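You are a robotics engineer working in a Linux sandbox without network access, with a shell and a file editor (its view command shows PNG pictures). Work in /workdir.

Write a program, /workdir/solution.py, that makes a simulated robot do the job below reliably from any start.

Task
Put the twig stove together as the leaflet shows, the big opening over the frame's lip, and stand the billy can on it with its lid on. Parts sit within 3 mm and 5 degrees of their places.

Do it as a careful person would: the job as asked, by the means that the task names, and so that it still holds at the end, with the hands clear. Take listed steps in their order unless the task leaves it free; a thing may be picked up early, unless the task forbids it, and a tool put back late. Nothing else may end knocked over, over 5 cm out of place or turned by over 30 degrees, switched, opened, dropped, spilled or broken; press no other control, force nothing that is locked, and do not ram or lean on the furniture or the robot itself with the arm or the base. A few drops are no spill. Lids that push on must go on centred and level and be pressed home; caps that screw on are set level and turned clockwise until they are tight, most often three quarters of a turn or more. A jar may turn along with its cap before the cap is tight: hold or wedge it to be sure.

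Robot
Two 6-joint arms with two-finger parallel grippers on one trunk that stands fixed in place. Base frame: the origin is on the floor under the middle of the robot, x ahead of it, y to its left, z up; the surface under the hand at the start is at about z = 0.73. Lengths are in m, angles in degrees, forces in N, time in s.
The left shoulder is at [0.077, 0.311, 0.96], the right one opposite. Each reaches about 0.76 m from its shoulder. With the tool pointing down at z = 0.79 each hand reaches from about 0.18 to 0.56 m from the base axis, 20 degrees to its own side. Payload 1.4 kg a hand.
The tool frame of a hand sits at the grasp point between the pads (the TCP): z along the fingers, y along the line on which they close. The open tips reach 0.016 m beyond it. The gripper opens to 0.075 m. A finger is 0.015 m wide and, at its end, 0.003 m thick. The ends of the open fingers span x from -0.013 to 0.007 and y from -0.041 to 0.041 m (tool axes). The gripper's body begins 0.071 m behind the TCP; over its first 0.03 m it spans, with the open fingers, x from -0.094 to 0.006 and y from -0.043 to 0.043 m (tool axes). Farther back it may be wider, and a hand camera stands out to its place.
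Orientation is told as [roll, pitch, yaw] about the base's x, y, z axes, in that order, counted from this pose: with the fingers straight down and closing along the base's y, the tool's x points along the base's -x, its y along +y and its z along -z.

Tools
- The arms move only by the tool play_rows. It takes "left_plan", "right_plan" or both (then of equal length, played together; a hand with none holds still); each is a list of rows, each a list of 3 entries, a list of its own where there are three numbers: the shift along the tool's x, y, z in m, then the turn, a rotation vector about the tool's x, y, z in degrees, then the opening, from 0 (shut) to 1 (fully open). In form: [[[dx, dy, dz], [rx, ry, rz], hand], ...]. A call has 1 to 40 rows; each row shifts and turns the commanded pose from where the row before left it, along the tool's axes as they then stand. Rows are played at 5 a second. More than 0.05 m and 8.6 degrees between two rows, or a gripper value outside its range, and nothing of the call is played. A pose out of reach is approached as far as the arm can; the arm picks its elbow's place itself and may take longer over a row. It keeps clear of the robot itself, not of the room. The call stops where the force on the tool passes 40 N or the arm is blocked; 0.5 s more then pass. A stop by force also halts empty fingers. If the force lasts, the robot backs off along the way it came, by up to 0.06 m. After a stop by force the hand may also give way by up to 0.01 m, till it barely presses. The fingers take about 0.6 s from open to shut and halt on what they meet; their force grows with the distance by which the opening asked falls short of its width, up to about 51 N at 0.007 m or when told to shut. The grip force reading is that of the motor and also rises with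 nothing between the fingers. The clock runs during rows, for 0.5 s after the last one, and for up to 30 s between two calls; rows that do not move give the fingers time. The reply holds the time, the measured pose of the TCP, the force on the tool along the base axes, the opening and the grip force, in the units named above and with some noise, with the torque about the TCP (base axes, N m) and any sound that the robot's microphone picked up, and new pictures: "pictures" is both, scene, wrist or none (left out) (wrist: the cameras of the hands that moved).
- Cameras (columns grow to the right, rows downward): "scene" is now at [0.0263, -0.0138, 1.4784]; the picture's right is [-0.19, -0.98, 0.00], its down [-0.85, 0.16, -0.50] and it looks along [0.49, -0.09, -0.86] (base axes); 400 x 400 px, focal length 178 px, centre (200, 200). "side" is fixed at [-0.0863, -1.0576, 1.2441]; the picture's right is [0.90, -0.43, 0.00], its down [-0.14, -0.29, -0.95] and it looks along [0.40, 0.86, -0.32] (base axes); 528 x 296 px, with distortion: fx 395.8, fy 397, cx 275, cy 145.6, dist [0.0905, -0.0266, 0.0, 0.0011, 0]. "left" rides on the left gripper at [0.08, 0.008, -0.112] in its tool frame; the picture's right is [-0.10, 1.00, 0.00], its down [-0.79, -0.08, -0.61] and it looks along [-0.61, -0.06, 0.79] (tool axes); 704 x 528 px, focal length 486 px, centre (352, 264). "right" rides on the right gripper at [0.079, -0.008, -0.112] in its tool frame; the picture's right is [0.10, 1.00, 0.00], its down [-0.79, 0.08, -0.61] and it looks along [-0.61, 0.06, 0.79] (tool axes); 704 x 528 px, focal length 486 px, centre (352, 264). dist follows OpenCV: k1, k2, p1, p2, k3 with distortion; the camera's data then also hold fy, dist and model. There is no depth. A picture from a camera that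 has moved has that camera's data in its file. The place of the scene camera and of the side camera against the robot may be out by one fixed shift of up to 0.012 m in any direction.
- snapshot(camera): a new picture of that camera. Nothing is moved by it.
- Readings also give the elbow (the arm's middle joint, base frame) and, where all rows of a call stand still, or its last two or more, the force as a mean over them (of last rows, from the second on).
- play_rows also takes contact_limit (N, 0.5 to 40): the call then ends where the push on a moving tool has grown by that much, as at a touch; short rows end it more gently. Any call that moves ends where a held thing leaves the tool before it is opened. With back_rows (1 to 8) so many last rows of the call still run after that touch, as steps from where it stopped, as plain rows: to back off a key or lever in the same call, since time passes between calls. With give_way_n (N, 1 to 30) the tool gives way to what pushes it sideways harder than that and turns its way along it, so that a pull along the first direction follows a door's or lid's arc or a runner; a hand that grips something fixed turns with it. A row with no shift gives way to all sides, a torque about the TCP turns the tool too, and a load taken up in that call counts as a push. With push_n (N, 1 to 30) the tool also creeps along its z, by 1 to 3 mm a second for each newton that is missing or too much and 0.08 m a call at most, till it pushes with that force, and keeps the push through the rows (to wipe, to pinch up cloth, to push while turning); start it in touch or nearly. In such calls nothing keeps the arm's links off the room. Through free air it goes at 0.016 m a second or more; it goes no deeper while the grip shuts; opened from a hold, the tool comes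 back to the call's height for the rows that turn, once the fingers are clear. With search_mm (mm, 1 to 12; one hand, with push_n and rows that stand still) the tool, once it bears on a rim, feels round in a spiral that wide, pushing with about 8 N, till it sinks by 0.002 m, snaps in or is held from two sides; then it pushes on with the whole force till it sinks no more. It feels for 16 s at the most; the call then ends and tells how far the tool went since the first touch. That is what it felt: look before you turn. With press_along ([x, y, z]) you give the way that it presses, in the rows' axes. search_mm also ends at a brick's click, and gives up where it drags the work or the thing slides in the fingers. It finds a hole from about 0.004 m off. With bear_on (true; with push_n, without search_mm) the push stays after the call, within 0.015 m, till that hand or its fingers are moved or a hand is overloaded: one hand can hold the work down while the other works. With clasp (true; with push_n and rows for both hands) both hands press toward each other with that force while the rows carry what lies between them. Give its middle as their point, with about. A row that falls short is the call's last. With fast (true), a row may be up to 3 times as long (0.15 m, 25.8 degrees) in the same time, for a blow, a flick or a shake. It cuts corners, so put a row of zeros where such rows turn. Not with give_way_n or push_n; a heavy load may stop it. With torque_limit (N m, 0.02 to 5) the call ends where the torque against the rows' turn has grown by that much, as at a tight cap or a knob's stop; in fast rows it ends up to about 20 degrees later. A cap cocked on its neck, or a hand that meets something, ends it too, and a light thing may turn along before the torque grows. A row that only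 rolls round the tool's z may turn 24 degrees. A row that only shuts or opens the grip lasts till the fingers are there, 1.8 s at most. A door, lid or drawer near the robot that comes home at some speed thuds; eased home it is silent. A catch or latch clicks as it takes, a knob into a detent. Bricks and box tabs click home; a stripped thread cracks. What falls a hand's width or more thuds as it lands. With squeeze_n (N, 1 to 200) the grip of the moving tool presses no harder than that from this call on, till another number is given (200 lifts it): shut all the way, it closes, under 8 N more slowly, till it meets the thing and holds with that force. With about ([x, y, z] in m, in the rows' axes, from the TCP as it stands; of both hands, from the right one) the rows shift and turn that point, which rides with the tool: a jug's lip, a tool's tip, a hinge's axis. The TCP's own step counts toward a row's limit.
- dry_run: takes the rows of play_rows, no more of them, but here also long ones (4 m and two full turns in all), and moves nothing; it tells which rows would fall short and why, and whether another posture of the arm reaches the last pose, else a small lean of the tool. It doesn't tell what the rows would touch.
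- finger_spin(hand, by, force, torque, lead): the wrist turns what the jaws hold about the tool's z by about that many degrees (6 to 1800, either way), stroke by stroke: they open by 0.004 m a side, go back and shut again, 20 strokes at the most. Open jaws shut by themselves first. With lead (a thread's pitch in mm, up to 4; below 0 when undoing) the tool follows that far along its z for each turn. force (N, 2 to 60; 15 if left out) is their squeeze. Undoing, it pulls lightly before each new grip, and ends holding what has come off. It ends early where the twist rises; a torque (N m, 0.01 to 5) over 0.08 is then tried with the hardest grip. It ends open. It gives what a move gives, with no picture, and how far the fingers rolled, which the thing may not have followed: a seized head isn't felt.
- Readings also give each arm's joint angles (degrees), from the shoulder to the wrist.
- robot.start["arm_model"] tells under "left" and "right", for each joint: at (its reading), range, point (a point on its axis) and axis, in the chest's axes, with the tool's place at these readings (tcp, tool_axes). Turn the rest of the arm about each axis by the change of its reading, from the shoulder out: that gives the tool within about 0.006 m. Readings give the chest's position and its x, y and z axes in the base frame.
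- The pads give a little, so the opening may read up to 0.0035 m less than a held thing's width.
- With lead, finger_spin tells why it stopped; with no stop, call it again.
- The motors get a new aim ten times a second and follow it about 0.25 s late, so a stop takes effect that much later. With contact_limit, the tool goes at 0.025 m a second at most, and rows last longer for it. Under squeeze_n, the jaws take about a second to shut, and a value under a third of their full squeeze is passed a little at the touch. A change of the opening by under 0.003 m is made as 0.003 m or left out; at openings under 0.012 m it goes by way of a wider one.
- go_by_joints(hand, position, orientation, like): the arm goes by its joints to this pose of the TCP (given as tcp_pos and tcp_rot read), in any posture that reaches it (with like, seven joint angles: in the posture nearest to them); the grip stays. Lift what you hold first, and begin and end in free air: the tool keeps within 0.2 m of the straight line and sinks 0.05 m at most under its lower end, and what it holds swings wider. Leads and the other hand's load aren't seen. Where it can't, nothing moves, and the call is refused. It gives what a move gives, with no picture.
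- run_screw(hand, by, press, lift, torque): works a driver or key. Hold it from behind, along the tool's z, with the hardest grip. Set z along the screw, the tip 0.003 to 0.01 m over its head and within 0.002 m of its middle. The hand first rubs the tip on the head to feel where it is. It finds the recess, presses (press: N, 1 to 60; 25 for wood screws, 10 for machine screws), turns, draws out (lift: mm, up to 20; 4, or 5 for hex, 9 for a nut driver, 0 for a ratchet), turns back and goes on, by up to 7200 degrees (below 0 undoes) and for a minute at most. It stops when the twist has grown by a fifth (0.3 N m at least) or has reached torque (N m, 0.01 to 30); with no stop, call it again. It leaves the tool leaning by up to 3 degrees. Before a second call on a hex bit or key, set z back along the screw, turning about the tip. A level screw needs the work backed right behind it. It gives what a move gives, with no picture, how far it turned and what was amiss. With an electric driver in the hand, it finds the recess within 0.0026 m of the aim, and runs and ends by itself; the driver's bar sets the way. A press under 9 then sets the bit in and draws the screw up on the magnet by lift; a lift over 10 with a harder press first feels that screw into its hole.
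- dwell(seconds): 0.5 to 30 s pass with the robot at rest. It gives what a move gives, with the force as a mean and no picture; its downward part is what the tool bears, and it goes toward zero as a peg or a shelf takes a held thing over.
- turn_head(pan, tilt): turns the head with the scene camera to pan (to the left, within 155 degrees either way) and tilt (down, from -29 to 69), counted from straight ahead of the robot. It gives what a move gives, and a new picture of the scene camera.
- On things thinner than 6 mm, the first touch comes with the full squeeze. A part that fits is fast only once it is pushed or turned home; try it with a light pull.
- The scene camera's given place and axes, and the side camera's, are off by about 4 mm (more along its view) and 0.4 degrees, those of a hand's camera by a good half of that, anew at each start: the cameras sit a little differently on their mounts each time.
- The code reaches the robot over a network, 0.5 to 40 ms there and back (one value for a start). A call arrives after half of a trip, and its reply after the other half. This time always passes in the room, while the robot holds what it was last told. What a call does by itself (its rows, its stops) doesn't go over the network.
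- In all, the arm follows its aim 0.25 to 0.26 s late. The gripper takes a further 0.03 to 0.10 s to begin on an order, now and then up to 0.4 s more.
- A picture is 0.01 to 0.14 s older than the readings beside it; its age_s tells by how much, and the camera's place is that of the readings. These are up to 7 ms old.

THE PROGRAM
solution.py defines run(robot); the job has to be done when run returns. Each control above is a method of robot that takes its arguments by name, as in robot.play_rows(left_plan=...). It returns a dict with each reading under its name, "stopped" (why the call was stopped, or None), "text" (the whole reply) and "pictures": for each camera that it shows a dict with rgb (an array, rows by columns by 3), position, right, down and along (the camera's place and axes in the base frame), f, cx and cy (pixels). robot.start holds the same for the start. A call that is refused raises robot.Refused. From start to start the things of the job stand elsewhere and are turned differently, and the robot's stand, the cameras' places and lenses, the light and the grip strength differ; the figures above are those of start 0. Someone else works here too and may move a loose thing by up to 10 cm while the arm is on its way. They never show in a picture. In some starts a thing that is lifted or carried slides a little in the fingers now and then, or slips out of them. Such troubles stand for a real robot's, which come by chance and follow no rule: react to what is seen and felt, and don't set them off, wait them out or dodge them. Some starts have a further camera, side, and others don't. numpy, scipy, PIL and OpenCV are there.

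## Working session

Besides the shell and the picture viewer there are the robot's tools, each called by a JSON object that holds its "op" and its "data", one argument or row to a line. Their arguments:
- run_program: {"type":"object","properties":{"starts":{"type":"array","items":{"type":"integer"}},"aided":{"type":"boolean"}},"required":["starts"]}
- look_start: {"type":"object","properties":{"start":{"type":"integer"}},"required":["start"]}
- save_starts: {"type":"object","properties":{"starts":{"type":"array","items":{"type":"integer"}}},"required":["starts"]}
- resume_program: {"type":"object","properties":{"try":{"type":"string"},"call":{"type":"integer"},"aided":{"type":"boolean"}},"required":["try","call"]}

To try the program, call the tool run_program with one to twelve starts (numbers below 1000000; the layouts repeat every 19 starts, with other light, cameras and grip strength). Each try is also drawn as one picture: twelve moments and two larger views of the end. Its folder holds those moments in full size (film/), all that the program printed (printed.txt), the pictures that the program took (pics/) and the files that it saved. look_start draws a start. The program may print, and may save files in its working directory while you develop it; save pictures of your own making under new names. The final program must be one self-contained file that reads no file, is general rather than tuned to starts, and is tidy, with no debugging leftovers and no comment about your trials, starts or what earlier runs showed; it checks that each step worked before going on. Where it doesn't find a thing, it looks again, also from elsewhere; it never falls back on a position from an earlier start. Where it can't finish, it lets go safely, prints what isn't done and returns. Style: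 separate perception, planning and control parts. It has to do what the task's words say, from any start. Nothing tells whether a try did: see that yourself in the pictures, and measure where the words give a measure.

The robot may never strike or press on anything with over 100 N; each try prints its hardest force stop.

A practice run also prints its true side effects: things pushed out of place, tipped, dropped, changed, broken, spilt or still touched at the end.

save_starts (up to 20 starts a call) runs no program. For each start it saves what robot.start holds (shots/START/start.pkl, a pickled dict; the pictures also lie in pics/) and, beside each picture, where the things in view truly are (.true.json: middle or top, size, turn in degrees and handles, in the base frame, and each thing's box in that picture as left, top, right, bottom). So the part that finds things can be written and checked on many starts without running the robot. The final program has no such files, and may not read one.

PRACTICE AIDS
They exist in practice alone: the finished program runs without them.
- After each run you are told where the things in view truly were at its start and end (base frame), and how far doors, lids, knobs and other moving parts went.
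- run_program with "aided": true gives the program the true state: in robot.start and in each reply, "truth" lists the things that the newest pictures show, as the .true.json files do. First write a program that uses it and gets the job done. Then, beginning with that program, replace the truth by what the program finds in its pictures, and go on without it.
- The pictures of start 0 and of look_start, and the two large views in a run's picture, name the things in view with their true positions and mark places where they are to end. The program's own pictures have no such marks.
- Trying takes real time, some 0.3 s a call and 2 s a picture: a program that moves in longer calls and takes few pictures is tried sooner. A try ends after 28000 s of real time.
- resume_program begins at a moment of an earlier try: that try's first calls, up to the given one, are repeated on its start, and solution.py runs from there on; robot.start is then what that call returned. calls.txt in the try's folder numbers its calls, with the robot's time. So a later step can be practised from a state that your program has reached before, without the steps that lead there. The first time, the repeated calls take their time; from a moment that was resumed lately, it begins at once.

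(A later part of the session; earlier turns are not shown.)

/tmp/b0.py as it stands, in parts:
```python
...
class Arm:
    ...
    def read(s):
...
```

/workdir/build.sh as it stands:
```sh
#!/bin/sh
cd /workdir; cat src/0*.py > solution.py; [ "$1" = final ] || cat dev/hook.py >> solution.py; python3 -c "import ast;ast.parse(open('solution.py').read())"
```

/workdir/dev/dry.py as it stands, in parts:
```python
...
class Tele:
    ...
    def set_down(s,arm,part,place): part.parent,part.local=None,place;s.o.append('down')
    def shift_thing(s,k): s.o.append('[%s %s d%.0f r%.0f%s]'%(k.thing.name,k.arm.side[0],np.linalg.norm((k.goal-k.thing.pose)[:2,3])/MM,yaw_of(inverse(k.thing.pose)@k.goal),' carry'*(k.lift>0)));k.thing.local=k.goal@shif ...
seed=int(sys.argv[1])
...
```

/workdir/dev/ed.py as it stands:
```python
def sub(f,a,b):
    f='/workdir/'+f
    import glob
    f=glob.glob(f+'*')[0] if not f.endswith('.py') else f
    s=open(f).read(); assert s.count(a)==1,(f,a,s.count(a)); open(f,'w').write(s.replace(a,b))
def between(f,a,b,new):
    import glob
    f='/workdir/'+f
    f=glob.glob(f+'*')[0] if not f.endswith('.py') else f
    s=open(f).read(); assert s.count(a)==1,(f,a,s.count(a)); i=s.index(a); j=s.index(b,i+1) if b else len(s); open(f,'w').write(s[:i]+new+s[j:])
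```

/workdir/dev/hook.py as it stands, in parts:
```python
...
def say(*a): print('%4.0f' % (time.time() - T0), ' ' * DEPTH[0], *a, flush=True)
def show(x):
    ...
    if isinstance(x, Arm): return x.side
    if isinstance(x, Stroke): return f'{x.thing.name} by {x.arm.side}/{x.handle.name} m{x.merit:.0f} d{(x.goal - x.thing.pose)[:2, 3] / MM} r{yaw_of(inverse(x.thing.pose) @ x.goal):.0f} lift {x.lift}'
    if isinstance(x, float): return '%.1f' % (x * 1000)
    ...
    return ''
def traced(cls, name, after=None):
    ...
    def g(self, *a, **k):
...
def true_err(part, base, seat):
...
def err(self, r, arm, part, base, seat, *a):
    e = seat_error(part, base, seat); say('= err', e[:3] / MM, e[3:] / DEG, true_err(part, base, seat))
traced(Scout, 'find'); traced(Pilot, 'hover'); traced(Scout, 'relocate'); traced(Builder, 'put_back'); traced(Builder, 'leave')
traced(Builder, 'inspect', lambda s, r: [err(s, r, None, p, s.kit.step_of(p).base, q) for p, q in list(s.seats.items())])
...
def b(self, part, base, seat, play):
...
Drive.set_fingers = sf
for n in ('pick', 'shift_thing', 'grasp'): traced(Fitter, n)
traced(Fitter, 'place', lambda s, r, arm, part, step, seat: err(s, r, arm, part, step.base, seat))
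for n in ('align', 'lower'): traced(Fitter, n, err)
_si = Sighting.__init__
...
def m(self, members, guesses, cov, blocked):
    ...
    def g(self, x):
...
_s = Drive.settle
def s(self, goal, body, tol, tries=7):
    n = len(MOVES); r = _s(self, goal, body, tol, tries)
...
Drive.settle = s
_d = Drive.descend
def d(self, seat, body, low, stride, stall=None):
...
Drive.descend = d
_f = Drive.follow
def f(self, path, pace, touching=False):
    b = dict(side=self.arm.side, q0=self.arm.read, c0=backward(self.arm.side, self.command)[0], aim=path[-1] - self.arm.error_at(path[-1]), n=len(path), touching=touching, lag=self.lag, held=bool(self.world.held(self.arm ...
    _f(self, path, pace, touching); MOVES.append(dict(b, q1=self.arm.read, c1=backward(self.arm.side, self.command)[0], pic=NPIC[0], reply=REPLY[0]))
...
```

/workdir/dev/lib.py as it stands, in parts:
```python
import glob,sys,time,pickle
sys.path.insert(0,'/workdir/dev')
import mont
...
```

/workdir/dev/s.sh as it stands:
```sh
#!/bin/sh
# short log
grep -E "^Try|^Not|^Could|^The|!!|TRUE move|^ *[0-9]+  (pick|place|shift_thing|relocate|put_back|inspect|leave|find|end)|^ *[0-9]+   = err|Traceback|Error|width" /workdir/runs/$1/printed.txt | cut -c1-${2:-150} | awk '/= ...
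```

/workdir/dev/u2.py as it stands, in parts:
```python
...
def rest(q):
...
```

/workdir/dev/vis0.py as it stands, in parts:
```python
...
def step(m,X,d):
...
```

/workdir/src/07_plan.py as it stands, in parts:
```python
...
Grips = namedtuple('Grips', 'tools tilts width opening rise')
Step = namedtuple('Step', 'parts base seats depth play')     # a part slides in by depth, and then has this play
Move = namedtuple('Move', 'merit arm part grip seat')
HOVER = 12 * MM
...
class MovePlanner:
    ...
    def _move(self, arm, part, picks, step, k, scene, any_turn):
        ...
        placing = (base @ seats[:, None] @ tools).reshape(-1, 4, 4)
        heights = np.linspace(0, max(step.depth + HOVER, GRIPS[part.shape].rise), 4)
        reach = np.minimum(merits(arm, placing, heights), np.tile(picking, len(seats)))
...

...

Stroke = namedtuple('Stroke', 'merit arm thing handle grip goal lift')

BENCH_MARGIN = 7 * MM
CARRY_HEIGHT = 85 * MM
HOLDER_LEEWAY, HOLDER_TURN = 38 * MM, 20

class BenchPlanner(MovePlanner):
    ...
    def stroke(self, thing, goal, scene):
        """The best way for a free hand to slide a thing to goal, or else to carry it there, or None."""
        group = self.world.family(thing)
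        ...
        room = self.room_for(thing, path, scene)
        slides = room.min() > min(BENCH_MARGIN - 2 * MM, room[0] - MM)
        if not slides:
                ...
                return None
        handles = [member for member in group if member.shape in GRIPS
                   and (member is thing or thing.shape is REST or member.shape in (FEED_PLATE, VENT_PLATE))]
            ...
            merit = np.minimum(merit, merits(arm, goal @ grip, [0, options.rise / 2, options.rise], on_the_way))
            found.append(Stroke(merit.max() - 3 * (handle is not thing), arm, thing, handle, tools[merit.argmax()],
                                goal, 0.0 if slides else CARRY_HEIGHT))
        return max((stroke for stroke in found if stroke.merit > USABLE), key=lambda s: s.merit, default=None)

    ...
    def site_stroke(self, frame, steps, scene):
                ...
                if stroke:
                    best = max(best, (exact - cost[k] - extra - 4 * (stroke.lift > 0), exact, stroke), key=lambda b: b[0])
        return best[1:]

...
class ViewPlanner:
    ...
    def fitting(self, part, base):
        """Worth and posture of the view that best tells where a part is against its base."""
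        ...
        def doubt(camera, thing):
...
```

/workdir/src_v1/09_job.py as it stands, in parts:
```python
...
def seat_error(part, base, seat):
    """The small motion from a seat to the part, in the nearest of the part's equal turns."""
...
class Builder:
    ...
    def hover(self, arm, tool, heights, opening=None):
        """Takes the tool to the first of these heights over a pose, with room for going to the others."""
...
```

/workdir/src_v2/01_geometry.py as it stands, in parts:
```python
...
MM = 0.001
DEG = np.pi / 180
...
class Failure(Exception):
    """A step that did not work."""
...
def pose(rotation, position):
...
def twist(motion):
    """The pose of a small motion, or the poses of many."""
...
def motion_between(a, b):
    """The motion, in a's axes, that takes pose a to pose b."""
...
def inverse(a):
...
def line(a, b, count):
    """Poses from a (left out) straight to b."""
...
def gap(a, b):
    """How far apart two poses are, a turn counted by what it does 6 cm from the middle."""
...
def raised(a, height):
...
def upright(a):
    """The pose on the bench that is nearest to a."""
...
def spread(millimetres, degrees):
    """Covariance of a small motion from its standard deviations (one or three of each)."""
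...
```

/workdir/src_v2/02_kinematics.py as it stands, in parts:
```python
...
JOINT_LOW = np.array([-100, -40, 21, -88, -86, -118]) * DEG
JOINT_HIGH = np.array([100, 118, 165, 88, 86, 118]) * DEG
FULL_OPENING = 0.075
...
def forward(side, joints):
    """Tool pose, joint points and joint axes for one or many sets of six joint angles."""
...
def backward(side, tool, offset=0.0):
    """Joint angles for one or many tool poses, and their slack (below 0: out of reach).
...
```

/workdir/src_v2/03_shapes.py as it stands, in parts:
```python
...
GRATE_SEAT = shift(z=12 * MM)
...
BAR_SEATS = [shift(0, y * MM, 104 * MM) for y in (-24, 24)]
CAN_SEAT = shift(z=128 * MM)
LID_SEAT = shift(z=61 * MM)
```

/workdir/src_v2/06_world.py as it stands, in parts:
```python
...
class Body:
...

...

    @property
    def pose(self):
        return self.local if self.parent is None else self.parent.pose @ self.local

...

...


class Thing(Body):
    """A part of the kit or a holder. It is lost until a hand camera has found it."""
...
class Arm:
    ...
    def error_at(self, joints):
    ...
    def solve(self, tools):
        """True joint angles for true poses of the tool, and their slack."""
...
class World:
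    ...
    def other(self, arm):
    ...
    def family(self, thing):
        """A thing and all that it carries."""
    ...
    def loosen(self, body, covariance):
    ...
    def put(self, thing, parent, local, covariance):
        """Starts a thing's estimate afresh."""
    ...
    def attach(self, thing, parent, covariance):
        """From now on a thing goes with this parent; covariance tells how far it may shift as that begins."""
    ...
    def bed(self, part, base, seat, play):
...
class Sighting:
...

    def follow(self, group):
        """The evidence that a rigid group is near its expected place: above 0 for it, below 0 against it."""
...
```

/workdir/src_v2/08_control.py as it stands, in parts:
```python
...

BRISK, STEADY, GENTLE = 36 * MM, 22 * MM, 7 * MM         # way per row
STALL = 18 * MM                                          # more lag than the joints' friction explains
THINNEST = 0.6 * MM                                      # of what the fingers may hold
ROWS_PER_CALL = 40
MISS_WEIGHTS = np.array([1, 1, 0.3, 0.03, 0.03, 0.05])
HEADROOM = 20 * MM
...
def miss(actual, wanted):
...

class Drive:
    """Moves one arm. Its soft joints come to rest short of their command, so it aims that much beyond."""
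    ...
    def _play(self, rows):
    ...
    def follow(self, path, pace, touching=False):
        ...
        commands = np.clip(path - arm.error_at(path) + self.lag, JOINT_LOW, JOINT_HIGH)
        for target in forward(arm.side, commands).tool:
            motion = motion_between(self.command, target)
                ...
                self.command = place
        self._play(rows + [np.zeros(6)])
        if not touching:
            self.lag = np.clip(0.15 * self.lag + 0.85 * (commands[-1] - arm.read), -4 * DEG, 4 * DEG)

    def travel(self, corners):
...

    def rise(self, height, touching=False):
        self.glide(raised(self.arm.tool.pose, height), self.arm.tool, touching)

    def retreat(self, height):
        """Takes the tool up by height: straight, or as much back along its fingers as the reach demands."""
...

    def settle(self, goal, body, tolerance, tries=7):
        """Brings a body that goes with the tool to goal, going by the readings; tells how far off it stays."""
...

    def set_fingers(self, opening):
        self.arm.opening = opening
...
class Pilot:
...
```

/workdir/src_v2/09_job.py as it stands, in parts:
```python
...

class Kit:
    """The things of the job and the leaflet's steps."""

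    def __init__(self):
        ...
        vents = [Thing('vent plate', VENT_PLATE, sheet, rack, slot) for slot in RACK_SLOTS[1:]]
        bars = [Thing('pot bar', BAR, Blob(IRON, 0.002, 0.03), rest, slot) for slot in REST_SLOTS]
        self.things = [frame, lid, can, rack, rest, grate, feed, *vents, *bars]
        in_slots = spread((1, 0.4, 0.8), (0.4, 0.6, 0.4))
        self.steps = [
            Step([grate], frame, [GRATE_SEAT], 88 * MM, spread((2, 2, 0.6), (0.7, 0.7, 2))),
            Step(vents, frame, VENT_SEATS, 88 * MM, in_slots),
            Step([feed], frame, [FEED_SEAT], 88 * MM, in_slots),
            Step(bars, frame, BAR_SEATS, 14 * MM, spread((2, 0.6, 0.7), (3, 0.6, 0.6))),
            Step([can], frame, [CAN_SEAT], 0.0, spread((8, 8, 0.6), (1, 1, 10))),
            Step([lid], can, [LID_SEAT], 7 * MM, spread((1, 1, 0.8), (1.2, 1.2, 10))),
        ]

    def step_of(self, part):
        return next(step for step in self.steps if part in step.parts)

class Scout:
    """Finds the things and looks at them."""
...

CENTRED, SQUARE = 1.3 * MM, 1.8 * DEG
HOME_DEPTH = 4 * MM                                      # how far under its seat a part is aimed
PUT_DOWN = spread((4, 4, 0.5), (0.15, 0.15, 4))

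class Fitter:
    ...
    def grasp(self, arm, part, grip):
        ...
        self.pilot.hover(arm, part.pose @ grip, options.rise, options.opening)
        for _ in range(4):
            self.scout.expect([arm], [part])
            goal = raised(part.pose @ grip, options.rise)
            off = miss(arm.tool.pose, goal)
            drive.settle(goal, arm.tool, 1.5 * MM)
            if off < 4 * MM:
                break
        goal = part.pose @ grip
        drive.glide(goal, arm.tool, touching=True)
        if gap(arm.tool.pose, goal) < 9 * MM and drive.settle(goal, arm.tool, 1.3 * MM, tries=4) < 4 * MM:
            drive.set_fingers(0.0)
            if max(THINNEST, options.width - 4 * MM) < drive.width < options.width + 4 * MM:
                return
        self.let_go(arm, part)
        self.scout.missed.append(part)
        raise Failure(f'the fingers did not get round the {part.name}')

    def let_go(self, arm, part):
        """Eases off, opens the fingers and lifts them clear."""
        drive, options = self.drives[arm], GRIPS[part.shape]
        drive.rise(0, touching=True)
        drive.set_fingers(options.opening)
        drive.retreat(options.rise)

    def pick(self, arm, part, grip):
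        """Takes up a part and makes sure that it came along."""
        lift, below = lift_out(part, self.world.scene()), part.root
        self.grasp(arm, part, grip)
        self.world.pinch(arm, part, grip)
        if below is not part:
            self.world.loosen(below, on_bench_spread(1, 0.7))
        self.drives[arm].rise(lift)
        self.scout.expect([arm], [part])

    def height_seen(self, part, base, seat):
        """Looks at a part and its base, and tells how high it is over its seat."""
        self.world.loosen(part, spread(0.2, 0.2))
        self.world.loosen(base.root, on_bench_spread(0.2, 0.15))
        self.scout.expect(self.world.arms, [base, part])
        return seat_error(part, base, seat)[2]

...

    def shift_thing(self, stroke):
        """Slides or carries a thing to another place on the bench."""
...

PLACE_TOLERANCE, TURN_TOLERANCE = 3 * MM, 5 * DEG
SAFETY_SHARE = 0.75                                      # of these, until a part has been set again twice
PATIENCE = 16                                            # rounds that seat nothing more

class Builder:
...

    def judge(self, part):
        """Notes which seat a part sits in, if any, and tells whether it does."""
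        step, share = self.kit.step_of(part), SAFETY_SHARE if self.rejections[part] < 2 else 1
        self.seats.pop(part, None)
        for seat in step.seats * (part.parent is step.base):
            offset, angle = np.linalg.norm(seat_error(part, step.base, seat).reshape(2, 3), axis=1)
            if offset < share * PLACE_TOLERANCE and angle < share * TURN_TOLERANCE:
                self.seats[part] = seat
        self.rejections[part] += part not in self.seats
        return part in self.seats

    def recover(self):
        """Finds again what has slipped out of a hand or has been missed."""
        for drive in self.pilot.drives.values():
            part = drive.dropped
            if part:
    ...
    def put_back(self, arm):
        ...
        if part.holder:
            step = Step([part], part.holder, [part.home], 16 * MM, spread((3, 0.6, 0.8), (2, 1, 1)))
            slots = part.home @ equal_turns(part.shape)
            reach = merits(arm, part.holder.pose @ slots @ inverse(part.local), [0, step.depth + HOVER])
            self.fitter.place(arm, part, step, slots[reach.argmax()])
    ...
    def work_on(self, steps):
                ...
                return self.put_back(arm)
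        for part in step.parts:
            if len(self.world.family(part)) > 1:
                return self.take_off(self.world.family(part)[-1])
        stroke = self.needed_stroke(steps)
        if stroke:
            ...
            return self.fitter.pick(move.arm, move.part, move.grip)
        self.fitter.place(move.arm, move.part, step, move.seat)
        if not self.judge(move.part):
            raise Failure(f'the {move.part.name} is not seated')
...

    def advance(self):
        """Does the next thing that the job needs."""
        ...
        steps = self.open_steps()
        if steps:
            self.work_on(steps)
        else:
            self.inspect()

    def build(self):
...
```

```bash
cd /workdir; cat > /tmp/e.py <<'E'
import sys; sys.path.insert(0,'/workdir/dev')
from ed import *
# ---- planning: no carrying
sub('src/07',"Stroke = namedtuple('Stroke', 'merit arm thing handle grip goal lift')","Stroke = namedtuple('Stroke', 'merit arm thing handle grip goal')")
sub('src/07',"CARRY_HEIGHT = 85 * MM\n","")
sub('src/07','"""The best way for a free hand to slide a thing to goal, or else to carry it there, or None."""','"""The best way for a free hand to slide a thing to goal, or None."""')
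between('src/07',"        slides = room.min()","        handles = [","""        if room.min() < min(BENCH_MARGIN - 2 * MM, room[0] - MM):
            return None
""")
sub('src/07',"""            found.append(Stroke(merit.max() - 3 * (handle is not thing), arm, thing, handle, tools[merit.argmax()],
                                goal, 0.0 if slides else CARRY_HEIGHT))""","""            found.append(Stroke(merit.max() - 3 * (handle is not thing), arm, thing, handle, tools[merit.argmax()], goal))""")
sub('src/07',"(exact - cost[k] - extra - 4 * (stroke.lift > 0), exact, stroke)","(exact - cost[k] - extra, exact, stroke)")
sub('src/07',"Step = namedtuple('Step', 'parts base seats depth play')     # a part slides in by depth, and then has this play","Step = namedtuple('Step', 'parts base seats fitting')\nFitting = namedtuple('Fitting', 'depth push leeway play')")
import re
s=open('/workdir/src/07_plan.py').read().replace('step.depth','step.fitting.depth');open('/workdir/src/07_plan.py','w').write(s)

# ---- control
between('src/08',"BRISK, STEADY, GENTLE","THINNEST","""BRISK, STEADY, GENTLE = 36 * MM, 22 * MM, 7 * MM         # way per row
FRICTION = np.array([0.12, 0.68, 0.45, 0.42, 0.18, 0.12]) * DEG      # by which a turning joint trails its command
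TRIM_GAINS = np.array([0.8, 0.8, 0.45, 0.45, 0.8, 0.8])              # lower for the joints that stick and slip
SLIGHT_TURN, SCATTER, MOST_BIAS = 0.15 * DEG, 1.5 * DEG, 4 * DEG
""")
between('src/08',"class Drive:","    @property\n    def dropped",'''def directions(start, path):
    """The way, from -1 to 1, in which each joint is turning at each posture of a path."""
    ways, behind = [], start
    for posture in path:
        behind = np.clip(behind, posture - SLIGHT_TURN, posture + SLIGHT_TURN)
        ways.append((posture - behind) / SLIGHT_TURN)
    return np.array(ways)


class Drive:
    """Moves one arm. Its soft joints come to rest short of their command, so it aims that much beyond."""

    def __init__(self, robot, world, arm):
        self.robot, self.world, self.arm = robot, world, arm
        self.command = forward(arm.side, arm.read).tool
        self.aim, self.bias = arm.joints, np.zeros(6)    # the last posture asked for, and each joint's steady lag
        self.width = FULL_OPENING

''')
between('src/08',"    def follow(self","        for target in",'''    def _trim(self, wanted):
        """Learns from how far the joints are off a posture. Too large a bias is moved into the command."""
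        side, short = self.arm.side, wanted - self.arm.joints
        self.bias = self.bias + short - (1 - TRIM_GAINS) * np.clip(short, -SCATTER, SCATTER)
        if abs(self.bias).max() > MOST_BIAS:
            self.command, self.bias = forward(side, backward(side, self.command)[0] - self.bias).tool, np.zeros(6)

    def follow(self, path, pace, touching=False):
        """Goes through these postures (true joint angles) and comes to rest."""
        arm, rows, path = self.arm, [], np.array(path)
        commands = path - arm.error_at(path) + self.bias + FRICTION * directions(arm.joints, path)
''')
sub('src/08',"for target in forward(arm.side, commands).tool:","for target in forward(arm.side, np.clip(commands, JOINT_LOW, JOINT_HIGH)).tool:")
sub('src/08',"""        self._play(rows + [np.zeros(6)])
        if not touching:
            self.lag = np.clip(0.15 * self.lag + 0.85 * (commands[-1] - arm.read), -4 * DEG, 4 * DEG)
""","""        self.aim = path[-1]
        self._play(rows + [np.zeros(6)])
        if not touching:
            self._trim(self.aim)
""")
between('src/08',"    def rise(self","    def retreat",'''    def rise(self, height):
        self.glide(raised(self.arm.tool.pose, height), self.arm.tool)

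    def relax(self):
        """Stops pushing, if something holds the arm off its aim."""
        if gap(forward(self.arm.side, self.aim).tool, self.arm.pose) > 4 * MM:
            self.follow([self.arm.joints], GENTLE, touching=True)

''')
between('src/08',"    def settle(self","    def set_fingers",'''    def settle(self, goal, body, tolerance, tries=6):
        """Brings a body that goes with the tool to goal, going by the readings; tells how far off it stays."""
        for attempt in range(tries):
            before = miss(body.pose, goal)
            if before < tolerance:
                break
            self.glide(goal, body)
            if attempt and miss(body.pose, goal) > max(0.9 * before, 5 * MM):
                break
        return miss(body.pose, goal)

    def sink(self, seat, body, low, stride, push):
        """Lowers a body over a seat till it is low, or lags by push behind its aim; tells its height.

        It may touch things on the way, so it is trimmed only sideways.
        """
        aim = height = body.pose[2, 3] - seat[2, 3]
        for _ in range(20):
            if height < low or height - aim > push:
                break
            aim -= min(stride, height - low + 1.3 * MM)
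            self.glide(raised(seat, aim), body, touching=True)
            height = body.pose[2, 3] - seat[2, 3]
            self._trim(self._postures(raised(seat, height)[None], body)[0])
        return height

    def drag(self, goal, body):
        """Slides a body over the bench to goal, aiming beyond it by as much as it stays behind."""
        aim = goal
        for _ in range(3):
            self.glide(aim, body, touching=True)
            behind = motion_between(body.pose, goal) * (1, 1, 0, 0, 0, 1)
            if not 2.5 * MM < gap(twist(behind), np.eye(4)) < 30 * MM:
                break
            aim = aim @ twist(0.8 * behind)

''')

# ---- job
between('src/09',"        in_slots = spread","    def step_of",'''        self.steps = [
            Step([grate], frame, [GRATE_SEAT], BETWEEN_POSTS),
            Step(vents, frame, VENT_SEATS, IN_SLOTS),
            Step([feed], frame, [FEED_SEAT], IN_SLOTS),
            Step(bars, frame, BAR_SEATS, IN_NOTCHES),
            Step([can], frame, [CAN_SEAT], ON_BARS),
            Step([lid], can, [LID_SEAT], IN_RIM),
        ]

''')
sub('src/09','''class Kit:
''','''# How deep a part slides in, how far the arm may lag in seating it, how near the middle it has to be set,
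# and its play once it is there.
BETWEEN_POSTS = Fitting(88 * MM, 8 * MM, 1.2 * MM, spread((2, 2, 0.6), (0.7, 0.7, 2)))
IN_SLOTS = Fitting(88 * MM, 16 * MM, 4 * MM, spread((1, 0.4, 0.8), (0.4, 0.6, 0.4)))
IN_NOTCHES = Fitting(14 * MM, 5 * MM, 1.7 * MM, spread((2, 0.6, 0.7), (8, 0.6, 0.6)))
ON_BARS = Fitting(0.0, 2 * MM, 1.2 * MM, spread((8, 8, 0.6), (1, 1, 10)))
IN_RIM = Fitting(7 * MM, 3 * MM, 2.5 * MM, spread((1, 1, 0.8), (1.2, 1.2, 10)))
IN_HOLDER = Fitting(16 * MM, 8 * MM, 4 * MM, spread((3, 0.6, 0.8), (2, 1, 1)))


class Kit:
''')
sub('src/09',"        bars = [Thing('pot bar'","        self.bars = bars = [Thing('pot bar'")
between('src/09',"CENTRED, SQUARE =","PUT_DOWN","""SQUARE = 1.8 * DEG
LIGHT_PUSH = 5.5 * MM                                    # lag of the arm at the mouth of a seat
""")
sub('src/09',"        drive.rise(0, touching=True)\n","        drive.relax()\n")
between('src/09',"        for _ in range(4):\n            drive.settle(raised(base.pose @ seat, mouth + HOVER","\n\n# =====",'''        for _ in range(4):
            drive.settle(raised(base.pose @ seat, mouth + 10 * MM), part, 1.5 * MM, tries=3)
            height = self.height_seen(part, base, seat)
            if miss(part.pose, raised(base.pose @ seat, height)) < 2.5 * MM:
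                break
        drive.settle(raised(base.pose @ seat, mouth + 4 * MM), part, 0.7 * MM)

    def enter(self, arm, part, step, seat):
        """Leads a held part through the mouth of its seat."""
        low = max(step.fitting.depth - 8 * MM, 3 * MM)
        for _ in range(6):
            self.align(arm, part, step.base, seat, step.fitting.depth)
            if self.drives[arm].sink(step.base.pose @ seat, part, low, 5 * MM, LIGHT_PUSH) < low + 2 * MM:
                return
        raise Failure(f'the {part.name} does not go in')

    def seat(self, arm, part, step, seat):
        """Takes a part that has entered its seat down till it touches, in the seat's middle."""
        drive, base, height = self.drives[arm], step.base, np.inf
        for _ in range(7):
            if height < 1.2 * MM:
                drive.settle(raised(base.pose @ seat, 4 * MM), part, 0.7 * MM)
            drive.sink(base.pose @ seat, part, 0.0, 20 * MM, step.fitting.push)
            height = self.height_seen(part, base, seat)
            error = seat_error(part, base, seat)
            if height < 1.2 * MM and np.hypot(*error[:2]) < step.fitting.leeway and abs(error[5]) < SQUARE:
                return
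        if height > 4 * MM:
            raise Failure(f'the {part.name} does not go down')

    def place(self, arm, part, step, seat):
        """Puts a held part in its seat and lets go."""
        base = step.base
        way_down = self.pilot.hover(arm, base.pose @ seat @ inverse(part.local), step.fitting.depth + HOVER, 0.0)
        self.scout.watch(self.world.other(arm), part, base, way_down)
        self.height_seen(part, base, seat)
        self.enter(arm, part, step, seat)
        self.seat(arm, part, step, seat)
        self.world.attach(part, base, spread(1.2, 1.2))
        self.let_go(arm, part)
        self.world.bed(part, base, seat, step.fitting.play)
        self.scout.expect(self.world.arms, [base, part])

    def set_down(self, arm, part, place):
        """Stands a held part on the bench and lets go."""
        self.pilot.hover(arm, place @ inverse(part.local), HOVER, 0.0)
        self.drives[arm].sink(place, part, -6 * MM, 8 * MM, 8 * MM)
        self.world.put(part, None, upright(part.pose), PUT_DOWN)
        self.let_go(arm, part)

    def slide(self, stroke):
        """Slides a thing to another place on the bench."""
        arm, thing = stroke.arm, stroke.thing
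        way = line(thing.pose, stroke.goal, 4) @ inverse(thing.pose) @ stroke.handle.pose @ stroke.grip
        self.pilot.make_way(arm, arm.solve(way)[0])
        self.grasp(arm, stroke.handle, stroke.grip)
        self.world.attach(thing, arm.tool, spread(1.5, 2))
        try:
            self.drives[arm].drag(stroke.goal, thing)
        finally:
            self.world.put(thing, None, upright(thing.pose), PUT_DOWN)
            self.scout.missed.append(thing)
            self.let_go(arm, stroke.handle)
''')
s=open('/workdir/src/09_job.py').read().replace('shift_thing','slide');open('/workdir/src/09_job.py','w').write(s)
sub('src/09',"Step([part], part.holder, [part.home], 16 * MM, spread((3, 0.6, 0.8), (2, 1, 1)))","Step([part], part.holder, [part.home], IN_HOLDER)")
sub('src/09',"[0, step.depth + HOVER]","[0, IN_HOLDER.depth + HOVER]")
E
python3 /tmp/e.py; sed -n '/^class Builder/,$p' src/09_job.py | grep -n "play\|inspect" 
```

```text
12:        self.planner, self.inspected = None, False
127:    def inspect(self):
135:            self.world.bed(part, step.base, step.seats[0], step.play)
138:        self.inspected = all([self.judge(part) for part in (kit.can, kit.lid)])
150:            self.inspect()
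153:        """Works till the stove has passed its inspection, or till many rounds have seated nothing more."""
155:        while not self.inspected and idle_rounds < PATIENCE:
176:            print('The stove is built.' if self.inspected else 'The stove is built, but its last check is not done.')
```

```bash
cd /workdir; cat > /tmp/e.py <<'E'
import sys; sys.path.insert(0,'/workdir/dev')
from ed import *
between('src/09',"    def step_of","class Scout",'''    def rank(self, part):
        return next(k for k, step in enumerate(self.steps) if part in step.parts)

    def step_of(self, part):
        return self.steps[self.rank(part)]

    def stacked(self):
        """Those of the bars, the can and the lid that lie on their bases, from the lowest up."""
        return [part for part in (*self.bars, self.can, self.lid) if part.parent is self.step_of(part).base]


''')
between('src/09',"SAFETY_SHARE =","PATIENCE =","")
sub('src/09',"PLACE_TOLERANCE, TURN_TOLERANCE = 3 * MM, 5 * DEG","PLACE_TOLERANCE, TURN_TOLERANCE = 3 * MM, 4.5 * DEG")
between('src/09',"    def judge(","    def recover",'''    def judge(self, part):
        """Notes which seat a part sits in, if any, and tells whether it does.

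        To allow for the cameras' errors it asks for more than the task does, until a part has failed three times.
        """
        step, was_seated = self.kit.step_of(part), self.seats.pop(part, None) is not None
        wanted = step.fitting.leeway + (1.1 if was_seated else 0.6) * MM if self.rejections[part] < 3 else np.inf
        for seat in step.seats * (part.parent is step.base):
            offset, angle = np.linalg.norm(seat_error(part, step.base, seat).reshape(2, 3), axis=1)
            if offset < min(wanted, PLACE_TOLERANCE) and angle < TURN_TOLERANCE:
                self.seats[part] = seat
        self.rejections[part] += part not in self.seats
        return part in self.seats

''')
sub('src/09',"""        for part in step.parts:
            if len(self.world.family(part)) > 1:
                return self.take_off(self.world.family(part)[-1])
""","""        for part in reversed(self.kit.stacked()):
            if self.kit.rank(part) > self.kit.rank(step.parts[0]):
                return self.take_off(part)
""")
sub('src/09',"""        self.fitter.place(move.arm, move.part, step, move.seat)
""","""        self.inspected = False
        self.fitter.place(move.arm, move.part, step, move.seat)
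""")
between('src/09',"    def inspect(","    def advance",'''    def inspect(self):
        """Looks over the bars, which easily tip in their notches, and what stands on them, with the hands off."""
        kit, parts = self.kit, [part for part in self.kit.stacked() if part in self.seats]
        for arm in self.world.arms:
            self.scout.watch(arm, kit.can, kit.frame)
        for part in parts:
            self.world.loosen(part, BAR_TIPPING if part in kit.bars else spread(1, 0.5))
        for _ in range(2):
            self.scout.expect(self.world.arms, [kit.frame, *parts])
        for part in parts:
            if self.world.doubt(part, kit.frame)[3, 3] > (2 * DEG) ** 2:
                self.scout.expect([self.scout.view_whole(part, [])], [part])
        self.inspected = all([self.judge(part) for part in parts])

''')
sub('src/09',"PATIENCE =","BAR_TIPPING = spread((1, 0.5, 0.1), (7, 0.1, 0.4))\nPATIENCE =")
sub('src/09',"""        if steps:
            self.work_on(steps)
        else:
            self.inspect()
""","""        if not self.inspected and self.kit.can in self.seats and self.kit.rank(steps[0].parts[0]) > 4:
            self.inspect()
        else:
            self.work_on(steps)
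""")
E
python3 /tmp/e.py; sed -n '/    def advance/,$p' src/09_job.py
```

```text
    def advance(self):
        """Does the next thing that the job needs."""
        if self.planner is None:
            self.scout.survey()
            self.planner = BenchPlanner(self.world, self.pilot.patch)
        self.recover()
        steps = self.open_steps()
        if not self.inspected and self.kit.can in self.seats and self.kit.rank(steps[0].parts[0]) > 4:
            self.inspect()
        else:
            self.work_on(steps)

    def build(self):
        """Works till the stove has passed its inspection, or till many rounds have seated nothing more."""
        most_seated, idle_rounds = 0, 0
        while not self.inspected and idle_rounds < PATIENCE:
            try:
                self.advance()
            except Failure as failure:
                print(f'Trying again: {failure}.')
            idle_rounds = 0 if len(self.seats) > most_seated else idle_rounds + 1
            most_seated = max(most_seated, len(self.seats))

    def leave(self):
        """Empties the hands, takes them clear and tells what is not done."""
        for arm in self.world.arms:
            try:
                if self.world.held(arm):
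                    self.put_back(arm)
                self.pilot.park(arm)
            except Failure as failure:
                print(f'Could not tidy up: {failure}.')
        missing = [part.name for step in self.open_steps() for part in step.parts]
        if missing:
            print('Not done; not in place:', ', '.join(missing) + '.')
        else:
            print('The stove is built.' if self.inspected else 'The stove is built, but its last check is not done.')


def run(robot):
    builder = Builder(robot)
    builder.build()
    builder.leave()
```

```bash
cd /workdir; cat > /tmp/e.py <<'E'
import sys; sys.path.insert(0,'/workdir/dev')
from ed import *
sub('src/09',"""        steps = self.open_steps()
        if not self.inspected and self.kit.can in self.seats and self.kit.rank(steps[0].parts[0]) > 4:
            self.inspect()
        else:
            self.work_on(steps)
""","""        if self.kit.can in self.seats and not self.inspected:
            self.inspect()
        elif self.open_steps():
            self.work_on(self.open_steps())
""")
sub('src/09',"""        self.inspected = all([self.judge(part) for part in parts])
""","""        for part in parts:
            self.judge(part)
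        self.inspected = True
""")
sub('src/09',"while not self.inspected and idle_rounds < PATIENCE:","while (self.open_steps() or not self.inspected) and idle_rounds < PATIENCE:")
H='dev/hook.py'
sub(H," lift {x.lift}","")
sub(H,"('pick', 'shift_thing', 'grasp')","('pick', 'slide', 'grasp')")
sub(H,"for n in ('align', 'lower'): traced(Fitter, n, err)","""traced(Fitter, 'align'); traced(Fitter, 'seat')
_hs = Fitter.height_seen
def hs(self, part, base, seat):
    r = _hs(self, part, base, seat); err(self, r, None, part, base, seat); return r
Fitter.height_seen = hs""")
between(H,"_d = Drive.descend","_f = Drive.follow","""_d = Drive.sink
def d(self, seat, body, low, stride, push):
    out = []; g = self.glide
    def gl(goal, b, touching=False): g(goal, b, touching); out.append('%.1f,%.1f,%.1f/%.1f' % (*((inverse(seat) @ b.pose)[:3, 3] / MM), (b.pose[2, 3] - goal[2, 3]) / MM))
    self.glide = gl; was = (inverse(seat) @ body.pose)[:3, 3] / MM
    try: return _d(self, seat, body, low, stride, push)
    finally: del self.glide; say('sink from', was, 'to %.0f:' % (low / MM), *out)
Drive.sink = d
_t = Drive._trim
def t_(self, wanted):
    _t(self, wanted)
    if not self.bias.any(): say('!! rebase', (wanted - self.arm.joints) / DEG)
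Drive._trim = t_
_dr = Drive.drag
def dr(self, goal, body):
    _dr(self, goal, body); m = motion_between(goal, body.pose); say('dragged', m[:3] / MM, m[3:] / DEG)
Drive.drag = dr
""")
sub(H,"lag=self.lag","lag=self.bias")
sub(H,"def s(self, goal, body, tol, tries=7):","def s(self, goal, body, tol, tries=6):")
sub(H,"""e[3:] / DEG, true_err(part, base, seat))""","""e[3:] / DEG, true_err(part, base, seat), [x['tilt'] for x in TRUTH[0] or [] if x['name'] == 'pot bar'] if part.shape.rounds else '')""")
sub(H,"traced(Builder, 'put_back');","traced(Builder, 'put_back'); traced(Builder, 'take_off');")
E
python3 /tmp/e.py; sed -i 's/shift_thing/slide/; s/put_back|/put_back|take_off|/' dev/s.sh dev/dry.py; sed -i "s/step.depth/step.fitting.depth/; s/,' carry'\*(k.lift>0))/,'')/" dev/dry.py; ./build.sh; cd dev; OMP_NUM_THREADS=1 python3 dry.py 0 0; cd ..
```

```text
0 [frame l d70 r-10] gL28/16 vL43/16 vL20/16 vL43/11 fL20/16 pL36/16 pL20/16 bR28/16 lR36/16 DONE 24s
```

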